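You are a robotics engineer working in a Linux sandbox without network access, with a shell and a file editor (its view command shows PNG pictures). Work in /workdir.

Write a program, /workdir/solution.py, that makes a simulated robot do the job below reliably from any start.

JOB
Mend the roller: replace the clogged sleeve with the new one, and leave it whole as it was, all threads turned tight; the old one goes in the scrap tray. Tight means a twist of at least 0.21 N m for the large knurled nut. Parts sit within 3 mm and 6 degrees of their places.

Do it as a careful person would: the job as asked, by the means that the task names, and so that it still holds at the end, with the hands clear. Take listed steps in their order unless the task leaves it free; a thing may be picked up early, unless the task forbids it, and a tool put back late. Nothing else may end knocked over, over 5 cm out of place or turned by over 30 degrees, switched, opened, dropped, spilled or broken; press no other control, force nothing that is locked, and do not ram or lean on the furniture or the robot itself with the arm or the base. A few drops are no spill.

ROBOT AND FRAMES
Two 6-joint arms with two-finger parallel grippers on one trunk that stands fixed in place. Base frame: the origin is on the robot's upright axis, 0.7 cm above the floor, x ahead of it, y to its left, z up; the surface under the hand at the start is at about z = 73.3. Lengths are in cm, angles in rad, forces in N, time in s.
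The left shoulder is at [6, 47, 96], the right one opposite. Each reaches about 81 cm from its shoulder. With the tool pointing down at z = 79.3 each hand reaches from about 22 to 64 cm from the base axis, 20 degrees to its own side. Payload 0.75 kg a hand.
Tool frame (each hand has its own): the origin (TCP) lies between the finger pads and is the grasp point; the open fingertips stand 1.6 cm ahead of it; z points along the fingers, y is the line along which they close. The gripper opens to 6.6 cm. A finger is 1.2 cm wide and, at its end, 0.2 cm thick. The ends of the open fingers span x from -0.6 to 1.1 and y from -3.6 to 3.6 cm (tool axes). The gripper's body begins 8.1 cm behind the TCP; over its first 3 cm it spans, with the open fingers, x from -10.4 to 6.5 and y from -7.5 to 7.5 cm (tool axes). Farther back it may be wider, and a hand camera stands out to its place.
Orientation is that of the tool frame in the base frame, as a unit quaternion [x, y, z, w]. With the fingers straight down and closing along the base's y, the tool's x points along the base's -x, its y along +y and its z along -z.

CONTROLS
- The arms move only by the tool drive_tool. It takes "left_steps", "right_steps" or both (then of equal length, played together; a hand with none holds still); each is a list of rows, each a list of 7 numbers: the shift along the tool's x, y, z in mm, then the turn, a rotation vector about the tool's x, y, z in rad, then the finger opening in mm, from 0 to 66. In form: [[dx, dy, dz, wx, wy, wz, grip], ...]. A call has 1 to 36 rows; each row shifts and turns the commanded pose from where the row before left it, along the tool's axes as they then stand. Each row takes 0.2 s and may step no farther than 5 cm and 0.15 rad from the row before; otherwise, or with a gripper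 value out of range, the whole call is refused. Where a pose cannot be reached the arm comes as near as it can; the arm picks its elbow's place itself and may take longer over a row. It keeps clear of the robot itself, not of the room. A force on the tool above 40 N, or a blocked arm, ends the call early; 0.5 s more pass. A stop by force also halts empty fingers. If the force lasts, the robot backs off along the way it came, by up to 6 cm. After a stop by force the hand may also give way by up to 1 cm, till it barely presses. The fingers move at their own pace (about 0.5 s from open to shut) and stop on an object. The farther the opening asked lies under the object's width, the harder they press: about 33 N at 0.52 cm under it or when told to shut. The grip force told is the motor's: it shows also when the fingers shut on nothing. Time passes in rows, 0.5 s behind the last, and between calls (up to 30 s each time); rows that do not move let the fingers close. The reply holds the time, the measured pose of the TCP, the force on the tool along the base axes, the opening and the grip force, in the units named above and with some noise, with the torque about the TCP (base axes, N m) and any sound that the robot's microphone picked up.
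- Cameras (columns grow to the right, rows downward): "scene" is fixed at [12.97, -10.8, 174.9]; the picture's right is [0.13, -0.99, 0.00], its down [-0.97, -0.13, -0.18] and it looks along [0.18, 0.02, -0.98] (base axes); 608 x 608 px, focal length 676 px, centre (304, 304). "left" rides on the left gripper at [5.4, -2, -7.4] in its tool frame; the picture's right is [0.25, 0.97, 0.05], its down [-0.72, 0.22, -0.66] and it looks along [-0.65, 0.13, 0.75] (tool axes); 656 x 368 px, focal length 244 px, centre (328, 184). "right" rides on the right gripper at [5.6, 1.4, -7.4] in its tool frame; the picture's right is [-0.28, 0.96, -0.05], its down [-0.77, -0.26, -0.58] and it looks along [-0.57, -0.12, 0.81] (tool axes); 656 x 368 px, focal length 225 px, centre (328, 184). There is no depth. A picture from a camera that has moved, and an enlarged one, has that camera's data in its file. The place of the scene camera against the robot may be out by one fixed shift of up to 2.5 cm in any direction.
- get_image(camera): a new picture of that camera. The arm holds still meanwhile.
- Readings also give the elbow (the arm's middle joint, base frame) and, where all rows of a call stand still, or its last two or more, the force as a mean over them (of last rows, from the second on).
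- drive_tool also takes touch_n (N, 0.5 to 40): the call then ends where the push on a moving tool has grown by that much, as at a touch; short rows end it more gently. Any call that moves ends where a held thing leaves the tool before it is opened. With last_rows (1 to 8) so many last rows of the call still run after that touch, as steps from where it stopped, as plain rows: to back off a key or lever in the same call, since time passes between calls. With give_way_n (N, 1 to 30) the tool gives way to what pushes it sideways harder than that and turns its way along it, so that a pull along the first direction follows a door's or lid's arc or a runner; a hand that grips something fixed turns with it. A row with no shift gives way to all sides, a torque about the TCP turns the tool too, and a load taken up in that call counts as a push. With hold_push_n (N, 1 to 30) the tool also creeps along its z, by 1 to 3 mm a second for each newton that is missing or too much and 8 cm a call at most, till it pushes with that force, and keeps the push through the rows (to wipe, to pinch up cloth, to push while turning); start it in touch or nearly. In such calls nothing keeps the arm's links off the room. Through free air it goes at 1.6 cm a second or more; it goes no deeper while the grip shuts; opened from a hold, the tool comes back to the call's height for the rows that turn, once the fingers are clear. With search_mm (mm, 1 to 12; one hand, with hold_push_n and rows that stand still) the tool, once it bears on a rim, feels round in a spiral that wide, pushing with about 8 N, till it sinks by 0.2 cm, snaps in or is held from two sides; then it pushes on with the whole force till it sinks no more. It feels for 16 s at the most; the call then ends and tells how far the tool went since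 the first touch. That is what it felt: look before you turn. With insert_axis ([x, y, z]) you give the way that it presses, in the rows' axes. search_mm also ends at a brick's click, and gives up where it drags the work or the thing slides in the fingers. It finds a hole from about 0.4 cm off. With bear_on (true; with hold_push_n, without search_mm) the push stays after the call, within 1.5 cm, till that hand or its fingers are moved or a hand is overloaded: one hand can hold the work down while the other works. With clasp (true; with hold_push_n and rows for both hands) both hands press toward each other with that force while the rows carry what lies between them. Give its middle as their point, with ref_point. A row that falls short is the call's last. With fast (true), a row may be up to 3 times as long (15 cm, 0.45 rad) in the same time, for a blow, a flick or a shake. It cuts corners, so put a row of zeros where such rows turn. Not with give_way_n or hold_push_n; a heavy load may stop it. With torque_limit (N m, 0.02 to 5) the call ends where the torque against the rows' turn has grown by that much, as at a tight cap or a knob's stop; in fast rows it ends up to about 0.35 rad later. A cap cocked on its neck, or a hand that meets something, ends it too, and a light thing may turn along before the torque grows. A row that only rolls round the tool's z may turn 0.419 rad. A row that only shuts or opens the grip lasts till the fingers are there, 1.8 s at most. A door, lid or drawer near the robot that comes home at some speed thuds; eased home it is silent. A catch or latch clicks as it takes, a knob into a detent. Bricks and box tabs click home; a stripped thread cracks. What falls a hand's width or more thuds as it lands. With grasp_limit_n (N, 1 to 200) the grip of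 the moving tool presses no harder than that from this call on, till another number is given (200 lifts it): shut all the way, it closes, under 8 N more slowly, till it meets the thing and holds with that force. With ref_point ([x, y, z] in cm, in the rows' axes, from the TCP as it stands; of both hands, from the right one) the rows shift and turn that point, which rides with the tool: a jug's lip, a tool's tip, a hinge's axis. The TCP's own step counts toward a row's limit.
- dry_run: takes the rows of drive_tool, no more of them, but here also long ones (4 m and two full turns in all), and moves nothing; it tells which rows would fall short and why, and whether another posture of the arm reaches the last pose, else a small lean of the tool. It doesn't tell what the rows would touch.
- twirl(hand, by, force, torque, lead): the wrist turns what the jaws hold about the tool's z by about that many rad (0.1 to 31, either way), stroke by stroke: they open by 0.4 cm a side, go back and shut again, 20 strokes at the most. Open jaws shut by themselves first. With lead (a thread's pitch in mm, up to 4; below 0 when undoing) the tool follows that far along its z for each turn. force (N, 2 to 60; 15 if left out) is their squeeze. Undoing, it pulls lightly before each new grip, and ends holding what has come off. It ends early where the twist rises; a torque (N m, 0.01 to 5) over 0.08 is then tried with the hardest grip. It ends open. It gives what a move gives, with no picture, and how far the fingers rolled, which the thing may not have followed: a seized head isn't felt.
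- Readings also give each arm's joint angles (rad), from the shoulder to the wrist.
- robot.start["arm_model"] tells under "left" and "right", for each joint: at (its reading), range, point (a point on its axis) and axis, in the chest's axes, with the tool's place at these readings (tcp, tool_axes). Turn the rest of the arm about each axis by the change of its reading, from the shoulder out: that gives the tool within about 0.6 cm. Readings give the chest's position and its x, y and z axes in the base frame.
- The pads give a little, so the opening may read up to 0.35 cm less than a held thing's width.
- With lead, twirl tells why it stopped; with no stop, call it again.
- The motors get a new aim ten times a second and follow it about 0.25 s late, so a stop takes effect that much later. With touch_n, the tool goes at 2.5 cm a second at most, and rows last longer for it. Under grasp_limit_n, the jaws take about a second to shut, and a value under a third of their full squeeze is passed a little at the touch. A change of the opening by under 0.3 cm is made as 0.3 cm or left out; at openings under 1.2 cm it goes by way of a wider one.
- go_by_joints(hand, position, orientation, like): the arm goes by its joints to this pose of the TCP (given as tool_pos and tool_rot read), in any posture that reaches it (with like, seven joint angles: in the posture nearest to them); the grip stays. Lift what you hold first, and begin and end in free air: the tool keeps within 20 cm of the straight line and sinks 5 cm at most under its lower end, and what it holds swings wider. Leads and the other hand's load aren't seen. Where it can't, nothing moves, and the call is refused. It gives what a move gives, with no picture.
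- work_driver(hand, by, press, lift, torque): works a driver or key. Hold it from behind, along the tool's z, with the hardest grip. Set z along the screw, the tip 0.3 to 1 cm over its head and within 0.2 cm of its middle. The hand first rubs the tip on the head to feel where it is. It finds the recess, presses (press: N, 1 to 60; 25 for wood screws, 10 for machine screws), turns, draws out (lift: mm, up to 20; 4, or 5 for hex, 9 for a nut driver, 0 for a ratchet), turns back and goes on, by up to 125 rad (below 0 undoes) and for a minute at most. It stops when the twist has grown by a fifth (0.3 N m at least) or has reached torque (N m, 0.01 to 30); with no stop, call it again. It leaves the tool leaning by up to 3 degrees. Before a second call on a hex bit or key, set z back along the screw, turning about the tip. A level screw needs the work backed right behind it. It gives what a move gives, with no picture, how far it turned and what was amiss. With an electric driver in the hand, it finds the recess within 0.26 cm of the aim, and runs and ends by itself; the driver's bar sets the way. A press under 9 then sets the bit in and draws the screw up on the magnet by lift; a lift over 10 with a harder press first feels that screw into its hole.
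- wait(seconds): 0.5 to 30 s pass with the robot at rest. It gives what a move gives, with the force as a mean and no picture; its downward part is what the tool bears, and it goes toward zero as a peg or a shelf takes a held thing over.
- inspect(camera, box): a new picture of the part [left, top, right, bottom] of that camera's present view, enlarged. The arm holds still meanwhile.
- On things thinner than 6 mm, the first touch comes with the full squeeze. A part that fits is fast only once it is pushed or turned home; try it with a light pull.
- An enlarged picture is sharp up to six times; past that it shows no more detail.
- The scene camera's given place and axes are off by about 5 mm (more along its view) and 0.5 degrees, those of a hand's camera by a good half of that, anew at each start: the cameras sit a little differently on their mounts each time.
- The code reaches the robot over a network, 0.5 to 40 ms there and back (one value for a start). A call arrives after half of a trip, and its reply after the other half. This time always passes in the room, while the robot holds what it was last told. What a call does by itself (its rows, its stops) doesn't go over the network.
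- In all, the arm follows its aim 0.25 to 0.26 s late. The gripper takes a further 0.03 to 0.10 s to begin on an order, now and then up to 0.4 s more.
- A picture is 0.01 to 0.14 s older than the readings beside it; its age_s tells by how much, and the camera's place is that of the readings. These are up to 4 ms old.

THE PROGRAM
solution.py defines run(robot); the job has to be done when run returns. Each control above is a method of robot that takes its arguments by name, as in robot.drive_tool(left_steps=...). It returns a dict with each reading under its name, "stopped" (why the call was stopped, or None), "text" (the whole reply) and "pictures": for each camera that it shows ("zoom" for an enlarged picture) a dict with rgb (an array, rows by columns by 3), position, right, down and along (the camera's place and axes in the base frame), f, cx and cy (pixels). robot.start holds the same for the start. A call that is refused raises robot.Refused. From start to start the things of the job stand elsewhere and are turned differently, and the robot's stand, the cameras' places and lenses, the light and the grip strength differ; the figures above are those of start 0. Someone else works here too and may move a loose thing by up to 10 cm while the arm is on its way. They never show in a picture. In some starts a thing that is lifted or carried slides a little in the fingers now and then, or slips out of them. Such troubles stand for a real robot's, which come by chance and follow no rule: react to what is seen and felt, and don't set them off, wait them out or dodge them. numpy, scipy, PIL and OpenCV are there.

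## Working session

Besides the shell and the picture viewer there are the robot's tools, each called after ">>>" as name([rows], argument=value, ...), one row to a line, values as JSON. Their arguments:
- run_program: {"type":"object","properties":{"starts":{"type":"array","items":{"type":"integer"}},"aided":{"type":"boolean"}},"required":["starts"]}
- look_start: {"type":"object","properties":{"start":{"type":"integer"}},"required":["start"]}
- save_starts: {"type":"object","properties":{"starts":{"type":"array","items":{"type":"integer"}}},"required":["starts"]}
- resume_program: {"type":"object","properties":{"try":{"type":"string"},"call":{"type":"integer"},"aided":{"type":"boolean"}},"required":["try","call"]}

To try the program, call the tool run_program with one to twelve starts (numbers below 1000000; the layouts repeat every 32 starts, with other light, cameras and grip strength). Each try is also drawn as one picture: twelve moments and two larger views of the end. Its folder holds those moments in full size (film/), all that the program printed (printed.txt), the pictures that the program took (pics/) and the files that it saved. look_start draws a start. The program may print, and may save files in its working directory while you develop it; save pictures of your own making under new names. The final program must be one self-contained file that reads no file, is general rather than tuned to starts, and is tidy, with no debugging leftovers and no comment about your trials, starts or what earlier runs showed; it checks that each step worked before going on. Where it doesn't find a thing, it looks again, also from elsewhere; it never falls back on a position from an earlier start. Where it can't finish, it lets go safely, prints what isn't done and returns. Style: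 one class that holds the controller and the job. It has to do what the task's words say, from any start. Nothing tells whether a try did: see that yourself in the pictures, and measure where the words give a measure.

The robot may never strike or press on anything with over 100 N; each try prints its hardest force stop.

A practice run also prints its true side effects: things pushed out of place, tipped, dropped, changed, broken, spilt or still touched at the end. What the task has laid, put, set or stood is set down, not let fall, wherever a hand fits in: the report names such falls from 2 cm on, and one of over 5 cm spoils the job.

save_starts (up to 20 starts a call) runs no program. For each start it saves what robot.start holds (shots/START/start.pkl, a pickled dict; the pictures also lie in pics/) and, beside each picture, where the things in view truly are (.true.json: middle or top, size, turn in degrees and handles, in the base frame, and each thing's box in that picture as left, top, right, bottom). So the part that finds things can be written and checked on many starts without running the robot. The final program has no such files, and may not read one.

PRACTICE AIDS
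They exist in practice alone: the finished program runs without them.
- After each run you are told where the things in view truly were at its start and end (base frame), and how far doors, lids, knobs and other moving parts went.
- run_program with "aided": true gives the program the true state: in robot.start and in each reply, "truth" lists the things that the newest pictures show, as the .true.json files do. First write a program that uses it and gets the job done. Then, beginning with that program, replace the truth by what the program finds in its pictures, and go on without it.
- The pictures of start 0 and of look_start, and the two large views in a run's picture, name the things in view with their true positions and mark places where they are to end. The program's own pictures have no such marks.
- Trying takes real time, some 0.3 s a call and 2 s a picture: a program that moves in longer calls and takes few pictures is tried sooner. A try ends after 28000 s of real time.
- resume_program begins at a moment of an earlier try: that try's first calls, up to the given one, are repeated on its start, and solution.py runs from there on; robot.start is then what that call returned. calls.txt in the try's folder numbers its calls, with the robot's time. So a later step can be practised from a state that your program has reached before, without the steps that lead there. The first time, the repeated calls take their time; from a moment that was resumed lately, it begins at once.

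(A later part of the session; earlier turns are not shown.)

```bash
cd /workdir && ls src dev && wc -l src/*.py && cat src/00_head.py src/05_shapes.py
```

```text
dev:
__pycache__
an1.py
an2.py
an3.py
an4.py
an5.py
build.sh
cal.py
e1.py
e2.py
e3.py
ed.py
ev.py
exp010.py
fing.pkl
fing.py
fing2.py
fing3.py
free.py
free2.py
free_021_start0.pkl
free_021_start1.pkl
free_022_start12.pkl
free_022_start15.pkl
free_022_start16.pkl
free_022_start24.pkl
free_022_start26.pkl
free_022_start29.pkl
free_022_start4.pkl
free_022_start9.pkl
head.py
head2.py
head3.py
j1.py
j2.py
jd.py
jm.py
jp.py
lib.py
m.png
m_009_start11.pkl
m_009_start2.pkl
m_009_start4.pkl
mont.py
nut.py
o.sh
off.py
ov.py
puts.py
reach.py
rec.py
reg.py
reg0.py
rs.py
sc.py
scenes0.png
scenes12.png
scenes18.png
scenes6.png
seg.py
spy.py
src_026
summ.py
summ.txt
t1.py
t2.py
t3.py
t4.py
tomo.py
tomo2.py
tr.py
troubles.py
why.sh

src:
00_head.py
05_shapes.py
10_arm.py
20_move.py
25_plan.py
30_camera.py
35_edges.py
40_survey.py
45_find.py
60_job.py
  109 src/00_head.py
   73 src/05_shapes.py
  103 src/10_arm.py
   91 src/20_move.py
  104 src/25_plan.py
   70 src/30_camera.py
   84 src/35_edges.py
  128 src/40_survey.py
  230 src/45_find.py
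  402 src/60_job.py
 1394 total
"""Replace the clogged sleeve of a paint roller with the new one. Lengths in cm, angles in rad."""
from collections import Counter
from copy import copy
from itertools import combinations, product
from types import SimpleNamespace

import cv2
import numpy as np
from scipy.linalg import block_diag
from scipy.optimize import least_squares
from scipy.spatial.transform import Rotation

UP = np.array([0.0, 0.0, 1.0])
JOINTS = [0, 1, 3, 4, 5, 6]
# One finger in tool axes, y counted from its pad: the three edges of its outline, and its hull.
FINGER_EDGES = np.array([[[1.883, 2.433, -3.5], [0.861, 0.164, 1.6]], [[0.803, 0, 1.575], [-0.097, 0, 1.555]],
                         [[-0.166, 0.024, 1.6], [-1.597, 0.388, -3.0]]])
FINGER = np.vstack([*FINGER_EDGES, [[-2.8, 0.7, -6.8], [2.6, 0.7, -6.5], [-1.9, 4.3, -7.2], [2.7, 4.3, -6.3]]])
FINGERTIPS = np.array([0.35, 0.0, 1.6])
# Balls that cover a finger and the rest of the hand: x, y, z in tool axes, radius.
FINGER_BALLS = np.array([[0.35, 0.1, 1.0, 0.05], [0.3, 0.6, 0, 0.7], [0.25, 1.2, -1.6, 1.4], [0.1, 1.9, -3.8, 2.2],
                         [0, 2.3, -6.3, 2.9]])
HAND_BALLS = np.array([[0, 5, -10.3, 3.3], [0, -5, -10.3, 3.3], [0, 0, -11, 3.3], [4.7, 1, -8.5, 2.5],
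                       [4.7, -1, -8.5, 2.5], [3.5, 0, -11, 3.3], [-4.5, 0, -11, 3.3], [-8, 0, -10.8, 3.7],
                       [-8.5, 0, -13, 3.7], [0, 0, -15, 4.8], [0, 0, -20, 4.8]])
# Joints, from the waist out: stiffness in N cm per rad, and how far the command leads going down and going up.
STIFFNESS = np.array([4300, 26500, 22700, 7800, 3700, 1040])
FRICTION = np.array([[-5, -30, -14, -2, -2, -7], [4, -7, -4, 3, 4, 3]]) * 1e-3
REACH = 59.3
DECK_EDGE = np.array([18.5, 84.3])  # x and z up to which the robot keeps its hands off its own base
BOARD_THICKNESS = 0.9
PITCH = 0.125
# Round things at their usual size: profile as (radius, height), radius of the bore, height of the seat.
TUBE = [(2.5, 0), (2.7, 0.2), (2.7, 9.8), (2.5, 10)]
ROUND = {
    "axle": ([(0.4, 0), (0.4, 14.2), (0.3, 14.3)], 0, 6.2),
    "lower disc": ([(2.2, 0), (2.2, 1), (1.8, 1), (1.8, 1.8), (1.5, 2.2)], 0, 4.0),
    "old sleeve": (TUBE, 1.85, 5.0),
    "new sleeve": (TUBE, 1.85, 5.0),
    "disc": ([(1.5, 0), (1.8, 0.4), (1.8, 1.2), (2.2, 1.2), (2.2, 2.1), (2.1, 2.2)], 0.43, 13.8),
    "bush": ([(1.05, 0), (1.1, 0.05), (1.1, 1.15), (1.05, 1.2)], 0.46, 16.0),
    "nut": ([(0.8, 0), (0.8, 0.8), (1.5, 0.8), (1.5, 1.92), (1.42, 2)], 0.42, 17.2),
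    "cap": ([(0.9, 0), (0.9, 1.5), (0.5, 1.9)], 0, 19.6)}
ORDER = ["new sleeve", "disc", "bush", "nut", "cap"]
# Oblong things as rectangles: both ends along their x, half width, height.
FLAT = {"plate": (-3.4, 19.4, 4.5, 0.7), "tray": (-7.5, 7.5, 5.8, 2.3)}
# Room that they take up, as boxes: middle, half size.
BOXES = {"plate": [((8, 0, 0.4), (11.5, 4.5, 0.4)), ((12.3, 0, 5.8), (8, 1.8, 5.8))], "tray": [((0, 0, 1.2), (7.5, 5.8, 1.2))]}
# Where a part is gripped: height on the part, and how far that lies ahead of the TCP.
GRIPS = {"cap": (0.95, 0.9), "nut": (1.4, 0.6), "bush": (0.7, 1.1), "disc": (1.8, 1.2), "old sleeve": (7.3, 0.6),
         "new sleeve": (7.3, 0.6)}
# Hues as log(red / green) and log(blue / green).
HUES = {"old sleeve": (0.68, -0.42), "new sleeve": (0.23, -1.05), "disc": (-0.45, 0.45), "nut": (0.4, -0.85),
        "bush": (0.05, -0.1), "cap": (0.0, 0.0), "tray": (0.0, 0.0)}
MAP_CORNER, MAP_SHAPE, MAP_CELL = np.array([12.0, -57.0]), (440, 760), 0.15


def turn(vector):
    return Rotation.from_rotvec(vector).as_matrix()


def turn_vector(matrix):
    return Rotation.from_matrix(matrix).as_rotvec()


def about(axis, angle):
    """Rotation matrices about one coordinate axis, for one angle or many."""
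    i, j = (axis + 1) % 3, (axis + 2) % 3
    matrix = np.zeros(np.shape(angle) + (3, 3))
    matrix[..., axis, axis] = 1
    matrix[..., i, i] = matrix[..., j, j] = np.cos(angle)
    matrix[..., j, i] = np.sin(angle)
    matrix[..., i, j] = -matrix[..., j, i]
    return matrix


def attitude(heading, lean=0.0, roll=0.0):
    """Tool axes with the fingers pointing down and swung out by lean toward heading."""
    return about(2, heading) @ about(1, np.pi - np.asarray(lean)) @ about(2, roll)


def length(vector):
    return np.linalg.norm(vector, axis=-1)


def unit(vector):
    return vector / np.maximum(length(vector), 1e-9)[..., None]


def wrap(angle):
    return (angle + np.pi) % (2 * np.pi) - np.pi


def project(view, points):
    local = (points - view.place) @ view.axes
    return view.centre + view.focal * local[..., :2] / np.maximum(local[..., 2:], 1e-3)


def rays(view, pixels):
    flat = (pixels - view.centre) / view.focal
    return np.concatenate([flat, np.ones_like(flat[..., :1])], -1) @ view.axes.T


def ground(view, pixels, height):
    """Where the pixels' rays meet a level plane."""
    ray = rays(view, pixels)
    return view.place + ray * ((height - view.place[2]) / np.minimum(ray[..., 2], -1e-3))[..., None]


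def make_body(name, foot, scale=1.0, axes=None):
    """A thing's pose and shape: a profile turned about its z axis, or straight edges."""
    body = SimpleNamespace(name=name, foot=np.array(foot, float), size=np.full(3, scale), profile=None,
                           axes=np.eye(3) if axes is None else axes)
    if name in ROUND:
        body.profile, body.bore = np.array(ROUND[name][0], float), ROUND[name][1]
    elif name in FLAT:
        back, front, side, z = FLAT[name]
        corners = np.array([[back, -side, z], [front, -side, z], [front, side, z], [back, side, z]])
        body.edges = np.stack([corners, np.roll(corners, 1, 0)], 1)
    return body


def extent(body):
    """Radius and height of a round body."""
    return body.size[2] * (np.zeros(2) if body.profile is None else body.profile.max(0))


def middle(body):
    return body.foot + body.axes[:, 2] * extent(body)[1] / 2


def stands(body):
    return body.axes[2, 2] > 0.9


def distance(body, points):
    """How far the points lie outside a body."""
    local = (points - body.foot) @ body.axes / body.size
    if body.profile is None:
        gaps = [np.abs(local - centre) - half for centre, half in BOXES[body.name]]
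    else:
        radius, height = body.profile.max(0)
        gaps = [np.stack([length(local[..., :2]) - radius, np.abs(local[..., 2] - height / 2) - height / 2], -1)]
    return np.min([length(gap.clip(0)) + gap.max(-1).clip(None, 0) for gap in gaps], 0)


def outline(body, eye):
    """Points and tangents of a body's edges and of its silhouette as seen from the eye."""
    points, tangents = [], []
    if body.profile is None:
        edges = body.edges
    else:
        edges, eye = [], (eye - body.foot) @ body.axes / body.size
        for radius, height in [*body.profile, *((body.bore, end) for end in body.profile[[0, -1], 1] if body.bore)]:
            ring = about(2, np.linspace(0, 2 * np.pi, int(16 + 16 * radius), endpoint=False))
            points.append(radius * ring[..., 0] + height * UP)
            tangents.append(ring[..., 1])
        for (radius, height), (next_radius, next_height) in zip(body.profile, body.profile[1:]):
            at_eye = radius + (next_radius - radius) * (eye[2] - height) / max(next_height - height, 1e-3)
            if next_height - height > 0.3 and abs(at_eye) < length(eye[:2]):
                grazing = np.arctan2(eye[1], eye[0]) + np.array([-1, 1]) * np.arccos(at_eye / length(eye[:2]))
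                edges += [(radius * way + height * UP, next_radius * way + next_height * UP)
                          for way in about(2, grazing)[..., 0]]
    for first, last in edges:
        points.append(np.linspace(first, last, int(min(9 + 3 * length(last - first), 36)))[2:-2])
        tangents.append(np.tile(unit(last - first), (len(points[-1]), 1)))
    return body.foot + (np.vstack(points) * body.size) @ body.axes.T, np.vstack(tangents) @ body.axes.T


def hides(body, points, eye):
    """Which of the points a round body hides from the eye."""
    points, eye = ((each - body.foot) @ body.axes / body.size for each in (points, eye))
    radius, height = body.profile.max(0)
    ways = unit(eye - points)
    nearest = np.sum((height / 2 * UP - points) * ways, 1)
    steps = (nearest[:, None] + np.hypot(radius, height / 2) * np.linspace(-1, 1, 31)).clip(0.12, None)
    probes = points[:, None] + steps[..., None] * ways[:, None]
    off_axis = np.hypot(probes[..., 0], probes[..., 1])
    wall = np.interp(probes[..., 2], body.profile[:, 1], body.profile[:, 0], left=0, right=0)
    return np.any((off_axis > body.bore) & (off_axis < wall - 0.01) & (steps < length(eye - points)[:, None]), 1)
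```

```bash
cd /workdir && cat src/10_arm.py src/20_move.py src/25_plan.py
```

```text
class RollerMender:
    """Controller of both arms and the repair job."""

    def __init__(self, robot):
        self.robot = robot
        self.arms = [self.make_arm(name) for name in ("left", "right")]
        self.read(robot.start)
        self.random = np.random.default_rng(0)
        self.table = 73.8
        self.board = self.table + BOARD_THICKNESS
        self.things, self.spots, self.overview, self.sounds = {}, [], [], []
        self.stack = ["old sleeve", *ORDER[1:]]  # what is on the axle
        self.fitted = []  # what has been put back and felt to be home
        self.doubtful = []  # things whose place has to be checked
        self.nut = "on its thread"
        self.measured = False
        self.active = None  # the arm over the board
        self.part = None  # what it is busy with
        self.troubles, self.setbacks = 0, Counter()

    # ------------------------------------------------------------------ kinematics

    def make_arm(self, name):
        model = self.robot.start["arm_model"][name]
        point = np.array(model["point"])
        hand = np.sign(model["axis"][0][2])
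        upper = point[3] - point[1]
        outward = np.cross(model["axis"][1], UP)
        arm = SimpleNamespace(
            name=name, sign=np.array([hand, 1, 1, hand, 1, hand]), side=-hand,
            shoulder=point[1] + self.robot.start["chest position"],
            upper=length(upper), fore=length(point[5] - point[3]), tool=length(model["tcp"] - point[5]),
            crook=np.arctan2(upper @ outward, upper[2]) - model["at"][1],
            limits=np.array(model["range"])[JOINTS], flaws=np.zeros((3, 6)), camera_shift=np.zeros(3),
            camera_turn=np.zeros(3), friction=FRICTION.copy(), opening=66.0, load=None, hold=None)
        axes = Rotation.from_quat(self.robot.start[name + "_tool_rot"]).as_matrix()
        place, camera = self.camera_pose(self.robot.start["pictures"][name])
        arm.mount = axes.T @ (place - self.robot.start[name + "_tool_pos"]), axes.T @ camera
        return arm

    @staticmethod
    def forward(arm, q):
        """TCP position and tool axes for joint angles (one set or many)."""
        waist = about(2, q[..., 0])
        fore = waist @ about(1, q[..., 1] + q[..., 2])
        axes = fore @ about(2, q[..., 3]) @ about(1, q[..., 4]) @ about(2, q[..., 5])
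        upper = waist @ about(1, q[..., 1] + arm.crook)
        return arm.shoulder + arm.upper * upper[..., 2] + arm.fore * fore[..., 2] + arm.tool * axes[..., 2], axes

    @staticmethod
    def inverse(arm, position, axes):
        """Joint angles with the elbow up; a pose out of reach gives a straight elbow."""
        wrist = position - arm.tool * axes[..., 2] - arm.shoulder
        waist = np.arctan2(wrist[..., 1], wrist[..., 0])
        cosine = (length(wrist) ** 2 - arm.upper ** 2 - arm.fore ** 2) / (2 * arm.upper * arm.fore)
        bend = np.arccos(np.clip(cosine, -1, 1))
        rise = np.arctan2(length(wrist[..., :2]), wrist[..., 2])
        rise -= np.arctan2(arm.fore * np.sin(bend), arm.upper + arm.fore * np.cos(bend))
        rest = about(1, -rise - bend) @ about(2, -waist) @ axes
        twist = wrap(2 * np.arctan2(rest[..., 1, 2], rest[..., 0, 2])) / 2
        rest = about(2, -twist) @ rest
        return np.stack([waist, rise - arm.crook, bend + arm.crook, twist,
                         np.arctan2(rest[..., 0, 2], rest[..., 2, 2]),
                         np.arctan2(rest[..., 1, 0], rest[..., 1, 1])], -1)

    @staticmethod
    def heading(arm, point):
        return np.arctan2(point[..., 1] - arm.shoulder[1], point[..., 0] - arm.shoulder[0])

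    def levers(self, arm, q):
        """How the TCP moves for a turn of each joint."""
        near = self.forward(arm, q[..., None, :] + 1e-5 * np.eye(7, 6))[0]
        return (near[..., :6, :] - near[..., 6:, :]) / 1e-5

    def true_angles(self, arm, q):
        """The motors' readings corrected by each joint's offset, gain and sag."""
        middle = [-0.9 * arm.side, 0.2, 1.4, 0, 1.3, 0]
        return q + arm.flaws[0] + arm.flaws[1] * (q - middle) - arm.flaws[2] * self.levers(arm, q)[..., 2]

    def motor_angles(self, arm, q):
        motors = q
        for _ in range(3):
            motors = motors + q - self.true_angles(arm, motors)
        return motors

    def pose(self, arm):
        return self.forward(arm, self.true_angles(arm, arm.q))

    def read(self, reply):
        for arm in self.arms:
            q = np.array(reply[arm.name + "_joint angles"])[JOINTS] * arm.sign
            levers = self.levers(arm, q)
            miss = reply[arm.name + "_tool_pos"] - self.forward(arm, q)[0]  # told more finely than the angles
            arm.q = q + levers @ np.linalg.solve(levers.T @ levers + 9 * np.eye(3), miss)
            arm.force = np.array(reply[arm.name + "_wrist_force"])
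            arm.twist = reply[arm.name + "_torque"] @ self.forward(arm, q)[1][:, 2]
            arm.width = reply[arm.name + "_gripper_width"]
            arm.squeeze = reply[arm.name + "_finger_force"]
            if arm.load:
                position, axes = self.pose(arm)
                arm.load.foot, arm.load.axes = position + axes @ arm.hold[0], axes @ arm.hold[1]
        return reply

    # ------------------------------------------------------------------ motion

    def after_move(self, arm, reply):
        """Take up a move's readings and make sure that the load is still there."""
        self.read(reply)
        self.sounds += [line for line in reply["text"].splitlines() if line.startswith("heard")]
        if reply["stopped"]:
            arm.sent = self.forward(arm, arm.q)
        if arm.load and arm.width < 2 * extent(arm.load)[0] - 0.8:
            name, arm.load = arm.load.name, None
            raise RuntimeError(f"the {name} slipped out of the fingers")
        return reply

    def hop(self, arm, q):
        """Go to true joint angles by the joints."""
        motors = self.motor_angles(arm, q) + arm.friction.mean(0)
        arm.sent = position, axes = self.forward(arm, motors)
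        reply = self.after_move(arm, self.robot.go_by_joints(
            hand=arm.name, position=position.tolist(), orientation=Rotation.from_matrix(axes).as_quat().tolist(),
            like=np.insert(motors * arm.sign, 2, 0.0).tolist()))
        if reply["stopped"]:
            raise RuntimeError(f"the {arm.name} arm was stopped on its way")

    def play(self, arm, poses, **options):
        """Drive the commanded pose through the given ones."""
        for first in range(0, len(poses), 36):
            rows, (position, axes) = [], arm.sent
            for goal, goal_axes in poses[first:first + 36]:
                shift, spin = 10 * (goal - position) @ axes, turn_vector(axes.T @ goal_axes)
                shift = np.round(shift / max(1, length(shift) / 48), 1) * (length(shift) > 0.4)
                spin = np.round(spin / max(1, length(spin) / 0.147), 3)
                rows.append(np.r_[shift, spin, arm.opening].tolist())
                position, axes = position + axes @ shift / 10, axes @ turn(spin)
            arm.sent = position, axes
            reply = self.after_move(arm, self.robot.drive_tool(**{arm.name + "_steps": rows}, **options))
            if reply["stopped"]:
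                break
        return reply

    def steer(self, arm, position, axes, push=0.0, step=1.5):
        """Go straight to a pose, leading each joint by its friction and pushing up with the given force."""
        start, start_axes = self.pose(arm)
        spin = turn_vector(start_axes.T @ axes)
        shares = np.linspace(0, 1, 2 + int(max(length(position - start) / step, length(spin) / 0.1)))[:, None]
        q = self.motor_angles(arm, self.inverse(arm, start + shares * (position - start), start_axes @ turn(shares * spin)))
        ways = np.diff(q, axis=0) * (len(q) - 1)
        ways = np.sign(ways) * (np.abs(ways) > 1e-3)
        lead = arm.friction.mean(0) + ways * np.ptp(arm.friction, axis=0) / 2
        commands = q[1:] + lead + push * self.levers(arm, q[1:])[..., 2] / STIFFNESS
        self.play(arm, [self.forward(arm, command) for command in (*commands, commands[-1])])
        return ways[-1], commands[-1] - arm.q

    def settle(self, arm, position, axes, tolerance=0.1):
        """Reach a pose in free air closely, learning the joints' friction on the way."""
        for attempt in range(12):
            ways, lead = self.steer(arm, position, axes)
            arm.friction += 0.5 * (ways == [[-1], [1]]) * (lead - arm.friction)
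            arm.friction = np.sort(arm.friction, 0).clip(FRICTION - 0.02, FRICTION + 0.02)
            miss = length((self.pose(arm)[0] - position) * [1, 1, 0.5])
            if miss < tolerance * (1 + attempt / 6):
                break
        if miss > 0.6 + tolerance:
            raise RuntimeError(f"the {arm.name} hand is held up")

    def press(self, arm, position, axes, force, step=0.3):
        """Creep up or down to a pose, pushing with the given force at most. Returns how much is left."""
        height, push = self.pose(arm)[0][2], 0.0
        way = np.sign(position[2] - height)
        while (left := way * (position[2] - height)) > 0.1 and push <= force:
            self.steer(arm, position - way * max(left - step, 0) * UP, axes, way * push)
            before, height = height, self.pose(arm)[0][2]
            push = push + 2.5 if way * (height - before) < 0.07 else max(push - 2.5, 0)
        return left

    def open_fingers(self, arm, width):
        if arm.squeeze > 2:
            self.steer(arm, *self.pose(arm))
        arm.opening, arm.load = min(10 * width, 66.0), None
        self.play(arm, [arm.sent] * 2, grasp_limit_n=200)

    def shut_fingers(self, arm, part, force=200):
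        """Close on a part and make sure that it is between the fingers."""
        arm.opening = 0.0
        for _ in range(6):
            before = arm.width
            self.play(arm, [arm.sent], grasp_limit_n=force)
            if arm.squeeze > 3 and before - arm.width < 0.1:
                break
        if not -0.6 < arm.width - 2 * extent(part)[0] < 0.4:
            raise RuntimeError(f"the fingers missed the {part.name}")

    # ------------------------------------------------------------------ planning

    def balls(self, arm, q, width):
        """Centres and radii of balls that cover the hand and the forearm."""
        fingers = [(FINGER_BALLS + [0, width / 2, 0, 0]) * [1, side, 1, 1] for side in (1, -1)]
        hand = np.vstack([*fingers, HAND_BALLS])
        position, axes = self.forward(arm, q)
        centres = position[..., None, :] + hand[:, :3] @ np.swapaxes(axes, -1, -2)
        forearm = (about(2, q[..., 0]) @ about(1, q[..., 1] + q[..., 2]))[..., None, :, 2]
        behind = centres[..., -1:, :] - np.array([[6], [12], [18], [24]]) * forearm
        return np.concatenate([centres, behind], -2), np.r_[hand[:, 3], [4.5] * 4]

    def strain(self, arm, q, width, part=None, carried=False):
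        """How near postures come to the arm's limits and to things; each limit that is reached adds one."""
        centres, radii = self.balls(arm, q, width)
        wrist = centres[..., -5, :] - arm.shoulder
        margins = [15 * (np.minimum(q - arm.limits[:, 0], arm.limits[:, 1] - q) - 0.1),
                   np.stack([REACH - length(wrist), length(wrist[..., :2]) / 3 - 6, (wrist[..., 0] - 6) / 2,
                             10 * (q[..., 4] - 0.25), 5 * (1.25 - np.abs(q[..., 3]))], -1)]
        if carried:
            radius, height = extent(part)
            position, axes = self.forward(arm, q)
            spine = arm.hold[0] + np.linspace(0, height, 4)[:, None] * arm.hold[1][:, 2]
            centres = np.concatenate([centres, position[..., None, :] + spine @ np.swapaxes(axes, -1, -2)], -2)
            radii = np.r_[radii, [radius] * 4]
        other = self.arms[arm is self.arms[0]]
        other_centres, other_radii = self.balls(other, self.rest_pose(other), other.width)
        beyond = centres[..., ::2] - DECK_EDGE
        gaps = [centres[..., 2] - self.board, length(beyond.clip(0)) + beyond.max(-1).clip(None, 0),
                np.min(length(centres[..., None, :] - other_centres[::2]) - other_radii[::2] - 3, -1),
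                *(distance(body, centres) for body in self.things.values() if body is not part)]
        margins.append(np.min(gaps, 0) - radii)
        return np.exp(-3 * np.concatenate(margins, -1).clip(-9)).sum(-1) + 0.5 * q[..., 3] ** 2 + 0.1 * q[..., 5] ** 2

    @staticmethod
    def hold_of(part, lean, roll=0.0, across=FINGERTIPS[0]):
        """A part's foot and axes in the axes of a tool that grips it with the given lean."""
        height, ahead = GRIPS[part.name]
        axes = attitude(0.0, lean, roll).T
        return np.array([across, 0, ahead]) - axes[:, 2] * height * part.size[2], axes

    def stance(self, arm, part, hold, foot, rise, axes=np.eye(3)):
        """The best way round for a hand that holds a part at a place and lifts it. Returns strain and tool pose."""
        tool_axes = axes @ about(2, np.linspace(0, 2 * np.pi, 48, endpoint=False)) @ hold[1].T
        positions = foot - tool_axes @ hold[0]
        stops = [positions - self.stand_off(part) * tool_axes[..., 2], positions, positions + rise / 2 * UP, positions + rise * UP]
        strains = self.strain(arm, self.inverse(arm, np.array(stops), tool_axes), self.gape(part), part).max(0)
        best = strains.argmin()
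        return strains[best], positions[best], tool_axes[best]

    @staticmethod
    def gape(part):
        return min(2 * extent(part)[0] + 1.6, 6.6)

    @staticmethod
    def stand_off(part):
        return 3.2 + 0.3 * extent(part)[1]

    def choose_grip(self, part, ends):
        """Strain, arm and hold that best suit all the places (foot, rise, axes) that a part is to be at."""
        if stands(part):
            slant, grips = 0.4 * ("sleeve" in part.name), product(np.arange(0, 1.25, 0.1), [0])
        elif len(ends) > 1:
            slant, grips = 0.7, product(np.arange(0.1, 1.65, 0.05), [0, np.pi])
        else:
            slant, grips = np.pi / 2, product(np.arange(0.94, 2.4, 0.1), [np.pi])
        options = []
        for (lean, roll), arm in product(grips, self.arms):
            hold = self.hold_of(part, lean, roll)
            strain = sum(self.stance(arm, part, hold, *end)[0] for end in ends)
            change = 2 * max(self.setbacks[part.name] - 1, 0) * self.random.uniform()  # vary a grip that keeps failing
            options.append((strain + 3 * (lean - slant) ** 2 + 0.1 * (arm is not self.active) + change, strain, arm, hold))
        return min(options, key=lambda each: each[0])[1:]

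    def crowding(self, part):
        """How ill each free place suits a part: near things, far from the axle, or close to the robot."""
        room = np.min([distance(body, self.spots + UP / 2) for body in self.things.values() if body is not part], 0)
        return (np.exp(extent(part)[0] + 2 - room) + 0.02 * length((self.spots - self.things["axle"].foot)[:, :2])
                + np.exp(26 - self.spots[:, 0]))

    def choose_spot(self, arm):
        """A free place on the board where the arm can set its load down."""
        costs = self.crowding(arm.load)
        return self.spots[min(np.argsort(costs)[:60],
                              key=lambda k: costs[k] + self.stance(arm, arm.load, arm.hold, self.spots[k], 5)[0])]

    def travel(self, arm, goal):
        """Go to joint angles through free air, by way of a detour where things are in the way."""
        start = self.true_angles(arm, arm.q)
        count = 120
        detours = start + self.random.uniform(size=(count, 2, 1)).cumprod(1)[:, ::-1] * (goal - start)
        detours[1:] += self.random.uniform(0, 0.45, (count - 1, 1, 1)) * (
            self.random.normal(size=(count - 1, 2, 6)) * [0.3, 0.4, 0.5, 0, 0.4, 0] + [0, -1, 0.3, 0, 0.5, 0])
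        routes = np.concatenate([np.tile(start, (count, 1, 1)), detours, np.tile(goal, (count, 1, 1))], 1)
        q = np.linspace(routes[:, :-1], routes[:, 1:], 10, axis=2).reshape(count, -1, 6)
        positions = self.forward(arm, q)[0]
        strains = self.strain(arm, q, arm.width, arm.load, bool(arm.load))[:, 1:]
        best = np.argmin(np.sum((0.1 + strains) * length(np.diff(positions, axis=1)), 1))
        route = routes[best] if best else routes[0, ::3]
        for here, there in zip(route, route[1:]):
            way = length(self.forward(arm, there)[0] - self.forward(arm, here)[0])
            for stop in np.linspace(here, there, 2 + int(way / 20))[1:]:
                self.hop(arm, stop)
```

```bash
cd /workdir && cat src/30_camera.py src/35_edges.py src/40_survey.py
```

```text
    # ------------------------------------------------------------------ cameras

    @staticmethod
    def camera_pose(picture):
        axes = np.array([picture["right"], picture["down"], picture["along"]]).T
        return np.array(picture["position"], float), Rotation.from_matrix(axes).as_matrix()

    def snap(self, arm, point=None, radius=0.0):
        """Take a picture with a hand's camera, enlarged around a point if one is given."""
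        self.read(self.robot.wait(seconds=0.5))
        if point is None:
            return self.make_view(arm, self.robot.get_image(camera=arm.name)["pictures"][arm.name])
        view = self.make_view(arm, self.robot.start["pictures"][arm.name])
        view.q = arm.q
        self.locate_views([view])
        size = np.array(view.rgb.shape[1::-1])
        half = size * np.clip(view.focal * radius / length(point - view.place) / size[1], 0.1, 0.49)
        centre = project(view, point).clip(half, size - half)
        reply = self.robot.inspect(camera=arm.name, box=np.rint([*centre - half, *centre + half]).tolist())
        return self.make_view(arm, reply["pictures"]["zoom"])

    def make_view(self, arm, picture):
        place, camera = self.camera_pose(picture)
        axes = camera @ arm.mount[1].T
        view = SimpleNamespace(
            arm=arm, q=self.inverse(arm, place - axes @ arm.mount[0], axes), width=arm.width,
            rgb=np.ascontiguousarray(picture["rgb"], np.uint8), focal=picture["f"],
            centre=np.array([picture["cx"], picture["cy"]]) - 0.5, blurred={})
        self.locate_views([view])
        return view

    def locate_views(self, views):
        """Give the views their true camera poses according to the present calibration."""
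        for arm in self.arms:
            own = [view for view in views if view.arm is arm]
            if own:
                askew = turn(arm.camera_turn)
                place = FINGERTIPS + askew @ (arm.mount[0] + arm.camera_shift - FINGERTIPS)
                poses = self.forward(arm, self.true_angles(arm, np.array([view.q for view in own])))
                for view, position, axes in zip(own, *poses):
                    view.tool = position, axes
                    view.place, view.axes = position + axes @ place, axes @ askew @ arm.mount[1]

    @staticmethod
    def finger_points(width):
        """Hull corners of both fingers in tool axes."""
        return (FINGER + [0, width / 2, 0]) * np.array([[[1, 1, 1]], [[1, -1, 1]]])

    def open_pixels(self, view, margin):
        """Mask of the pixels that lie more than margin (rad) clear of the fingers."""
        mask = np.ones(view.rgb.shape[:2], np.uint8)
        for finger in self.finger_points(view.width):
            outline = cv2.convexHull(project(view, view.tool[0] + finger @ view.tool[1].T).clip(-3e4, 3e4).astype(np.int32))
            cv2.fillConvexPoly(mask, outline, 0)
            cv2.polylines(mask, [outline], True, 0, int(2 * margin * view.focal) + 1)
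        return mask

    @staticmethod
    def map_points(cells, height):
        """Base frame points of map cells given as (column, row)."""
        return np.concatenate([MAP_CORNER + MAP_CELL * cells[..., ::-1], np.full_like(cells[..., :1], height)], -1)

    def from_above(self, view, height):
        """The picture laid onto a level plane, and the mask of the cells that it shows well."""
        points = self.map_points(np.dstack(np.indices(MAP_SHAPE, float)[::-1]), height)
        pixels = project(view, points).clip(-9, 9999).astype(np.float32)
        shown = cv2.remap(self.open_pixels(view, 0.04), pixels, None, cv2.INTER_NEAREST)
        shown[length(points - view.place) > 1.9 * (view.place[2] - height)] = 0
        return cv2.remap(view.rgb, pixels, None, cv2.INTER_CUBIC), shown

    # ------------------------------------------------------------------ fitting outlines to pictures

    @staticmethod
    def edge_profiles(view, pixels, tangents, steps):
        """Edge strength (0..1) on 25 places across each outline point, steps pixels apart."""
        normals = tangents[:, ::-1] * [1, -1]
        gap = max(1, round(np.median(steps)))
        if gap not in view.blurred:
            view.blurred = {gap: cv2.GaussianBlur(view.rgb + np.float32(14), (0, 0), 0.6 * gap)}
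        line = pixels[:, None] + np.arange(-12, 13)[:, None] * (normals * steps[:, None])[:, None]
        one, other = (sum(cv2.remap(view.blurred[gap], np.float32(line + gap * (along * tangents + side * normals)[:, None]),
                                    None, cv2.INTER_LINEAR, borderMode=cv2.BORDER_REPLICATE)
                          for along in (-3, -1.5, 0, 1.5, 3)) for side in (-0.8, 0.8))
        strength = length((one - other) / one.mean(1, keepdims=True))
        return strength / (0.08 + 0.5 * strength + 0.5 * strength.max(1, keepdims=True))

    def outline_in_sight(self, view, bodies):
        """The part of the bodies' outline that the picture shows; of a group, the round ones count."""
        bodies = [body for body in bodies if body.profile is not None] or bodies
        points, tangents = map(np.vstack, zip(*(outline(body, view.place) for body in bodies)))
        pixels = project(view, points)
        seen = np.all((pixels > 3) & (pixels < np.array(view.rgb.shape[1::-1]) - 4), 1)
        if bodies[0].name != "fingers":
            seen[seen] = self.open_pixels(view, 0.02)[tuple(pixels[seen].astype(int).T[::-1])] > 0
            for body in {**self.things, **{body.name: body for body in bodies}}.values():
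                if body.profile is not None:
                    seen[seen] = ~hides(body, points[seen], view.place)
        return points[seen], tangents[seen]

    def outline_samples(self, view, bodies, freedoms, reach):
        """Edge profiles across the visible outline, and how each freedom shifts the outline along them."""
        points, tangents = self.outline_in_sight(view, bodies)
        if not len(points):
            return np.zeros((0, 25)), np.zeros((0, 8))
        pixels, spokes = project(view, points), points - middle(bodies[0])
        tangents = unit(project(view, points + 0.01 * tangents) - pixels)
        steps = np.maximum(reach * view.focal / ((points - view.place) @ view.axes[:, 2]) / 12, 0.3)
        motions = [*np.eye(3), *np.cross(np.eye(3)[:, None], spokes), spokes,
                   (spokes @ bodies[0].axes * [1, -1, 0]) @ bodies[0].axes.T]
        moved = np.array([project(view, points + 1e-3 * motion) - pixels for motion in motions]) / 1e-3
        slopes = np.sum(moved * tangents[:, ::-1] * [1, -1], -1).T @ freedoms / steps[:, None]
        return self.edge_profiles(view, pixels, tangents, steps), slopes

    def best_step(self, profiles, slopes, moved):
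        """The change of the freedoms that brings the outline onto the strongest edges, and its merit."""
        rows = np.arange(len(profiles))
        merit = np.pad(profiles - profiles.mean(1, keepdims=True), ((0, 0), (1, 1)))
        few = rows[::1 + len(rows) // 500]
        shape = np.linalg.cholesky(np.linalg.inv(slopes.T @ slopes / (16 * len(rows)) + np.eye(8)))
        best = np.zeros(8)
        for width in (1.0, 0.6, 0.3, 0.15):
            tried = np.vstack([best, best + width * self.random.normal(size=(800, 8)) @ shape.T])
            places = np.rint(tried @ slopes[few].T + 13).astype(int).clip(0, 26)
            best = tried[np.argmax(merit[few, places].mean(1) - 0.003 * length(moved + tried) ** 2)]
        before, centre, after = profiles[:, :-2], profiles[:, 1:-1], profiles[:, 2:]
        peaks = np.arange(-11, 12) + 0.5 * (before - after) / np.minimum(before + after - 2 * centre, -1e-6)
        peaks[(centre <= before) | (centre < after) | (centre < 0.3)] = 99
        for _ in range(6):
            nearest = np.abs(peaks - (slopes @ best)[:, None]).argmin(1)
            miss = peaks[rows, nearest] - slopes @ best
            weighted = slopes.T * centre[rows, nearest] * np.clip(1 - (miss / 3) ** 2, 0, 1) ** 2
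            best = best + np.linalg.solve(weighted @ slopes + 2 * np.eye(8), weighted @ miss - 2 * (moved + best))
        return best, merit[rows, np.rint(slopes @ best + 13).astype(int).clip(0, 26)].sum() / (len(rows) + 15)

    def fit(self, views, bodies, reaches, shift, spin=(0, 0, 0), scale=0.0, stretch=0.0, axes=np.eye(3)):
        """Move the bodies as one, by about the given amounts at most, till their outline lies on edges.

        The reaches are the widths of the search, from wide to narrow. Returns how well the outline fits.
        """
        freedoms = block_diag(axes * shift, axes * spin, scale, stretch)
        moved, merit = np.zeros(8), 0.0
        for reach in reaches:
            samples = [self.outline_samples(view, bodies, freedoms, reach) for view in views]
            profiles, slopes = map(np.vstack, zip(*samples))
            if len(profiles) < 15:
                return 0.0
            step, merit = self.best_step(profiles, slopes, moved)
            moved, step, pivot = moved + step, freedoms @ step, middle(bodies[0])
            for body in bodies:
                body.foot = pivot + step[:3] + (1 + step[6]) * turn(step[3:6]) @ (body.foot - pivot)
                body.axes = turn(step[3:6]) @ body.axes
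                body.size = body.size * (1 + step[6] + step[7] * np.array([1, -1, 0]))
        return merit

    # ------------------------------------------------------------------ survey and calibration

    def rest_pose(self, arm):
        return self.inverse(arm, arm.shoulder + [24, 4 * arm.side, 18], attitude(0.0))

    def survey(self, scatter):
        """Picture the bench from many postures of each arm, which are shifted by up to scatter."""
        stations = [(30, 22, 0.0, 0.0, 0.0), (31, 20, 0.9, 0.45, 1.0), (23, 10, -1.0, 0.45, -1.5),
                    (27, 0, 0.0, 0.1, 1.4), (28, 8, -0.4, 0.7, 2.3), (34, 10, 0.0, 0.2, -0.6),
                    (44, 22, 0.0, 0.1, -1.5), (40, 16, 0.5, 0.7, -2.4)]
        views = []
        for arm in self.arms:
            self.hop(arm, self.rest_pose(arm))
        for arm in self.arms:
            for x, y, swing, lean, roll in stations:
                position = np.array([x, y * arm.side, self.table + 32]) + scatter * self.random.uniform([-1, -1, 0], 1)
                axes = attitude(self.heading(arm, position) - swing * arm.side, lean, -roll * arm.side)
                self.hop(arm, self.inverse(arm, position, axes))
                views.append(self.snap(arm))
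            self.hop(arm, self.rest_pose(arm))
        return views

    def texture(self, view):
        """Fine detail of the bench from above, freed of light and shade, and where it is valid."""
        picture, shown = self.from_above(view, self.table)
        level, weight = np.log(picture + np.float32(15)), shown.astype(np.float32)
        fine, broad = (cv2.GaussianBlur(level * weight[..., None], (0, 0), sigma)
                       / (cv2.GaussianBlur(weight, (0, 0), sigma)[..., None] + 1e-6) for sigma in (1.1, 4.0))
        detail = 128 + 127 * np.tanh(6 * (fine - broad) * weight[..., None])
        return detail.astype(np.uint8), cv2.erode(shown, np.ones((15, 15), np.uint8), borderValue=0)

    def coarse_matches(self, views):
        sift = cv2.SIFT_create(500, contrastThreshold=0.03)
        found = []
        for view in views:
            detail, valid = self.texture(view)
            grey = cv2.cvtColor(detail, cv2.COLOR_RGB2GRAY)
            spots = {key.pt for key in sift.detect(grey, valid)}
            keys, words = sift.compute(grey, [cv2.KeyPoint(x, y, 5.0, 0.0) for x, y in spots])
            found.append((np.array([key.pt for key in keys]), words))
        for (i, (here, words)), (j, (there, others)) in combinations(enumerate(found), 2):
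            if min(len(here), len(there)) < 10:
                continue
            alike = (unit(words) @ unit(others).T) * (length(here[:, None] - there) < 12 / MAP_CELL)
            best = alike.argmax(1)
            keep = (alike.argmax(0)[best] == np.arange(len(here))) & (alike.max(1) > 0.85)
            if keep.sum() >= 8:
                here, there = here[keep], there[best[keep]]
                agree = cv2.estimateAffine2D(here, there, ransacReprojThreshold=5)[1][:, 0] > 0
                if agree.sum() >= 8:
                    yield i, j, here[agree], there[agree]

    def fine_matches(self, views):
        found = []
        for view in views:
            detail, valid = self.texture(view)
            grey = cv2.cvtColor(detail, cv2.COLOR_RGB2GRAY)
            corners = cv2.goodFeaturesToTrack(grey, 250, 0.004, 14, mask=valid, blockSize=9)
            found.append((detail, valid, np.zeros((0, 2), np.float32) if corners is None else corners[:, 0]))
        for (i, (detail, _, here)), (j, (other, valid, _)) in combinations(enumerate(found), 2):
            here = here[valid[here[:, 1].astype(int), here[:, 0].astype(int)] > 0]
            if len(here):
                there, followed, _ = cv2.calcOpticalFlowPyrLK(detail, other, here, None, winSize=(17, 17), maxLevel=1)
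                keep = [k for k in np.flatnonzero((followed[:, 0] > 0) & (length(here - there) < 9))
                        if cv2.matchTemplate(cv2.getRectSubPix(detail, (17, 17), here[k].tolist()),
                                             cv2.getRectSubPix(other, (17, 17), there[k].tolist()),
                                             cv2.TM_CCOEFF_NORMED)[0, 0] > 0.8]
                yield i, j, here[keep].astype(float), there[keep].astype(float)

    def adjust(self, views, matches, tolerances):
        """Fit joint offsets, camera mounts and the bench's height so that matched spots coincide."""
        owners, pixels = [], []
        for i, j, here, there in matches:
            owners.append(np.tile([i, j], (len(here), 1)))
            pixels.append(np.stack([(project(views[k], self.map_points(cells, self.table)) - views[k].centre)
                                    / views[k].focal for k, cells in ((i, here), (j, there))], 1))
        if not owners:
            return 0
        owners, pixels = np.concatenate(owners), np.concatenate(pixels)
        sights = np.concatenate([pixels, np.ones_like(pixels[..., :1])], -1)
        spread = np.r_[np.tile(np.r_[0.03, 0.01, 0.01, 0.06, 0.06, 0.06, 0.01, 0.01, 0.01, 0.02, 0.015, 0.001,
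                                     1e-6, 3e-4, 5e-4, 2e-3, 1e-3, 1e-6, 0.004, 0.004, 0.004], 2), 1.5]
        prior = np.r_[np.zeros(42), self.table]

        def gaps(values):
            for arm, own in zip(self.arms, values[:42].reshape(2, 21).copy()):
                arm.flaws, arm.camera_turn = own[:18].reshape(3, 6), own[18:]
            self.table = values[42]
            self.locate_views(views)
            places = np.array([view.place - self.table * UP for view in views])
            ray = np.einsum("nkij,nkj->nki", np.array([view.axes for view in views])[owners], sights)
            slope = ray[..., :2] / ray[..., 2:]
            on_table = np.diff(places[owners, :2] - slope * places[owners, 2:], axis=1)[:, 0]
            on_board = on_table + BOARD_THICKNESS * (slope[:, 1] - slope[:, 0])
            nearer = 1.3 * length(on_board) < length(on_table)
            return np.where(nearer[:, None], on_board, on_table) * 38 / places[:, 2].mean()

        def residuals(values, tolerance):
            gap = gaps(values) / tolerance
            return np.r_[(gap / np.sqrt(1 + length(gap) ** 2)[:, None]).ravel(), (values - prior) / spread]

        values = np.concatenate([np.r_[arm.flaws.ravel(), arm.camera_turn] for arm in self.arms] + [[self.table]])
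        for tolerance in tolerances:
            values = least_squares(residuals, values, x_scale=spread, max_nfev=12, ftol=1e-3, args=(tolerance,)).x
        gap = length(gaps(values))
        return np.bincount(owners[gap < 0.12].ravel(), minlength=len(views))

    def fit_fingers(self, views):
        """Find where the camera truly sits by the fingers' outline in the mean of a hand's pictures."""
        view = SimpleNamespace(**vars(views[0]))
        view.rgb, view.blurred = np.mean([each.rgb for each in views], 0).astype(np.uint8), {}
        position, axes = view.tool
        tries = []
        for reach in (1.3, 0.9, 0.6):
            fingers = make_body("fingers", position, axes=axes)
            fingers.edges = np.vstack([(FINGER_EDGES + [0, view.width / 2, 0]) * [1, side, 1] for side in (1, -1)])
            tries.append((self.fit([view], [fingers], (reach, 0.3, 0.15, 0.15), shift=0.4), fingers.foot))
        merit, seen_at = max(tries, key=lambda each: each[0])
        view.arm.camera_shift = view.arm.camera_shift + (position - seen_at) @ axes
        return merit

    def calibrate(self, views):
        for arm in self.arms:
            self.fit_fingers([view for view in views if view.arm is arm])
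        self.locate_views(views)
        self.adjust(views, list(self.coarse_matches(views)), (4.0, 1.5, 0.5, 0.25))
        self.adjust(views, list(self.fine_matches(views)), (0.4, 0.15))
        return self.adjust(views, list(self.fine_matches(views)), (0.12,))
```

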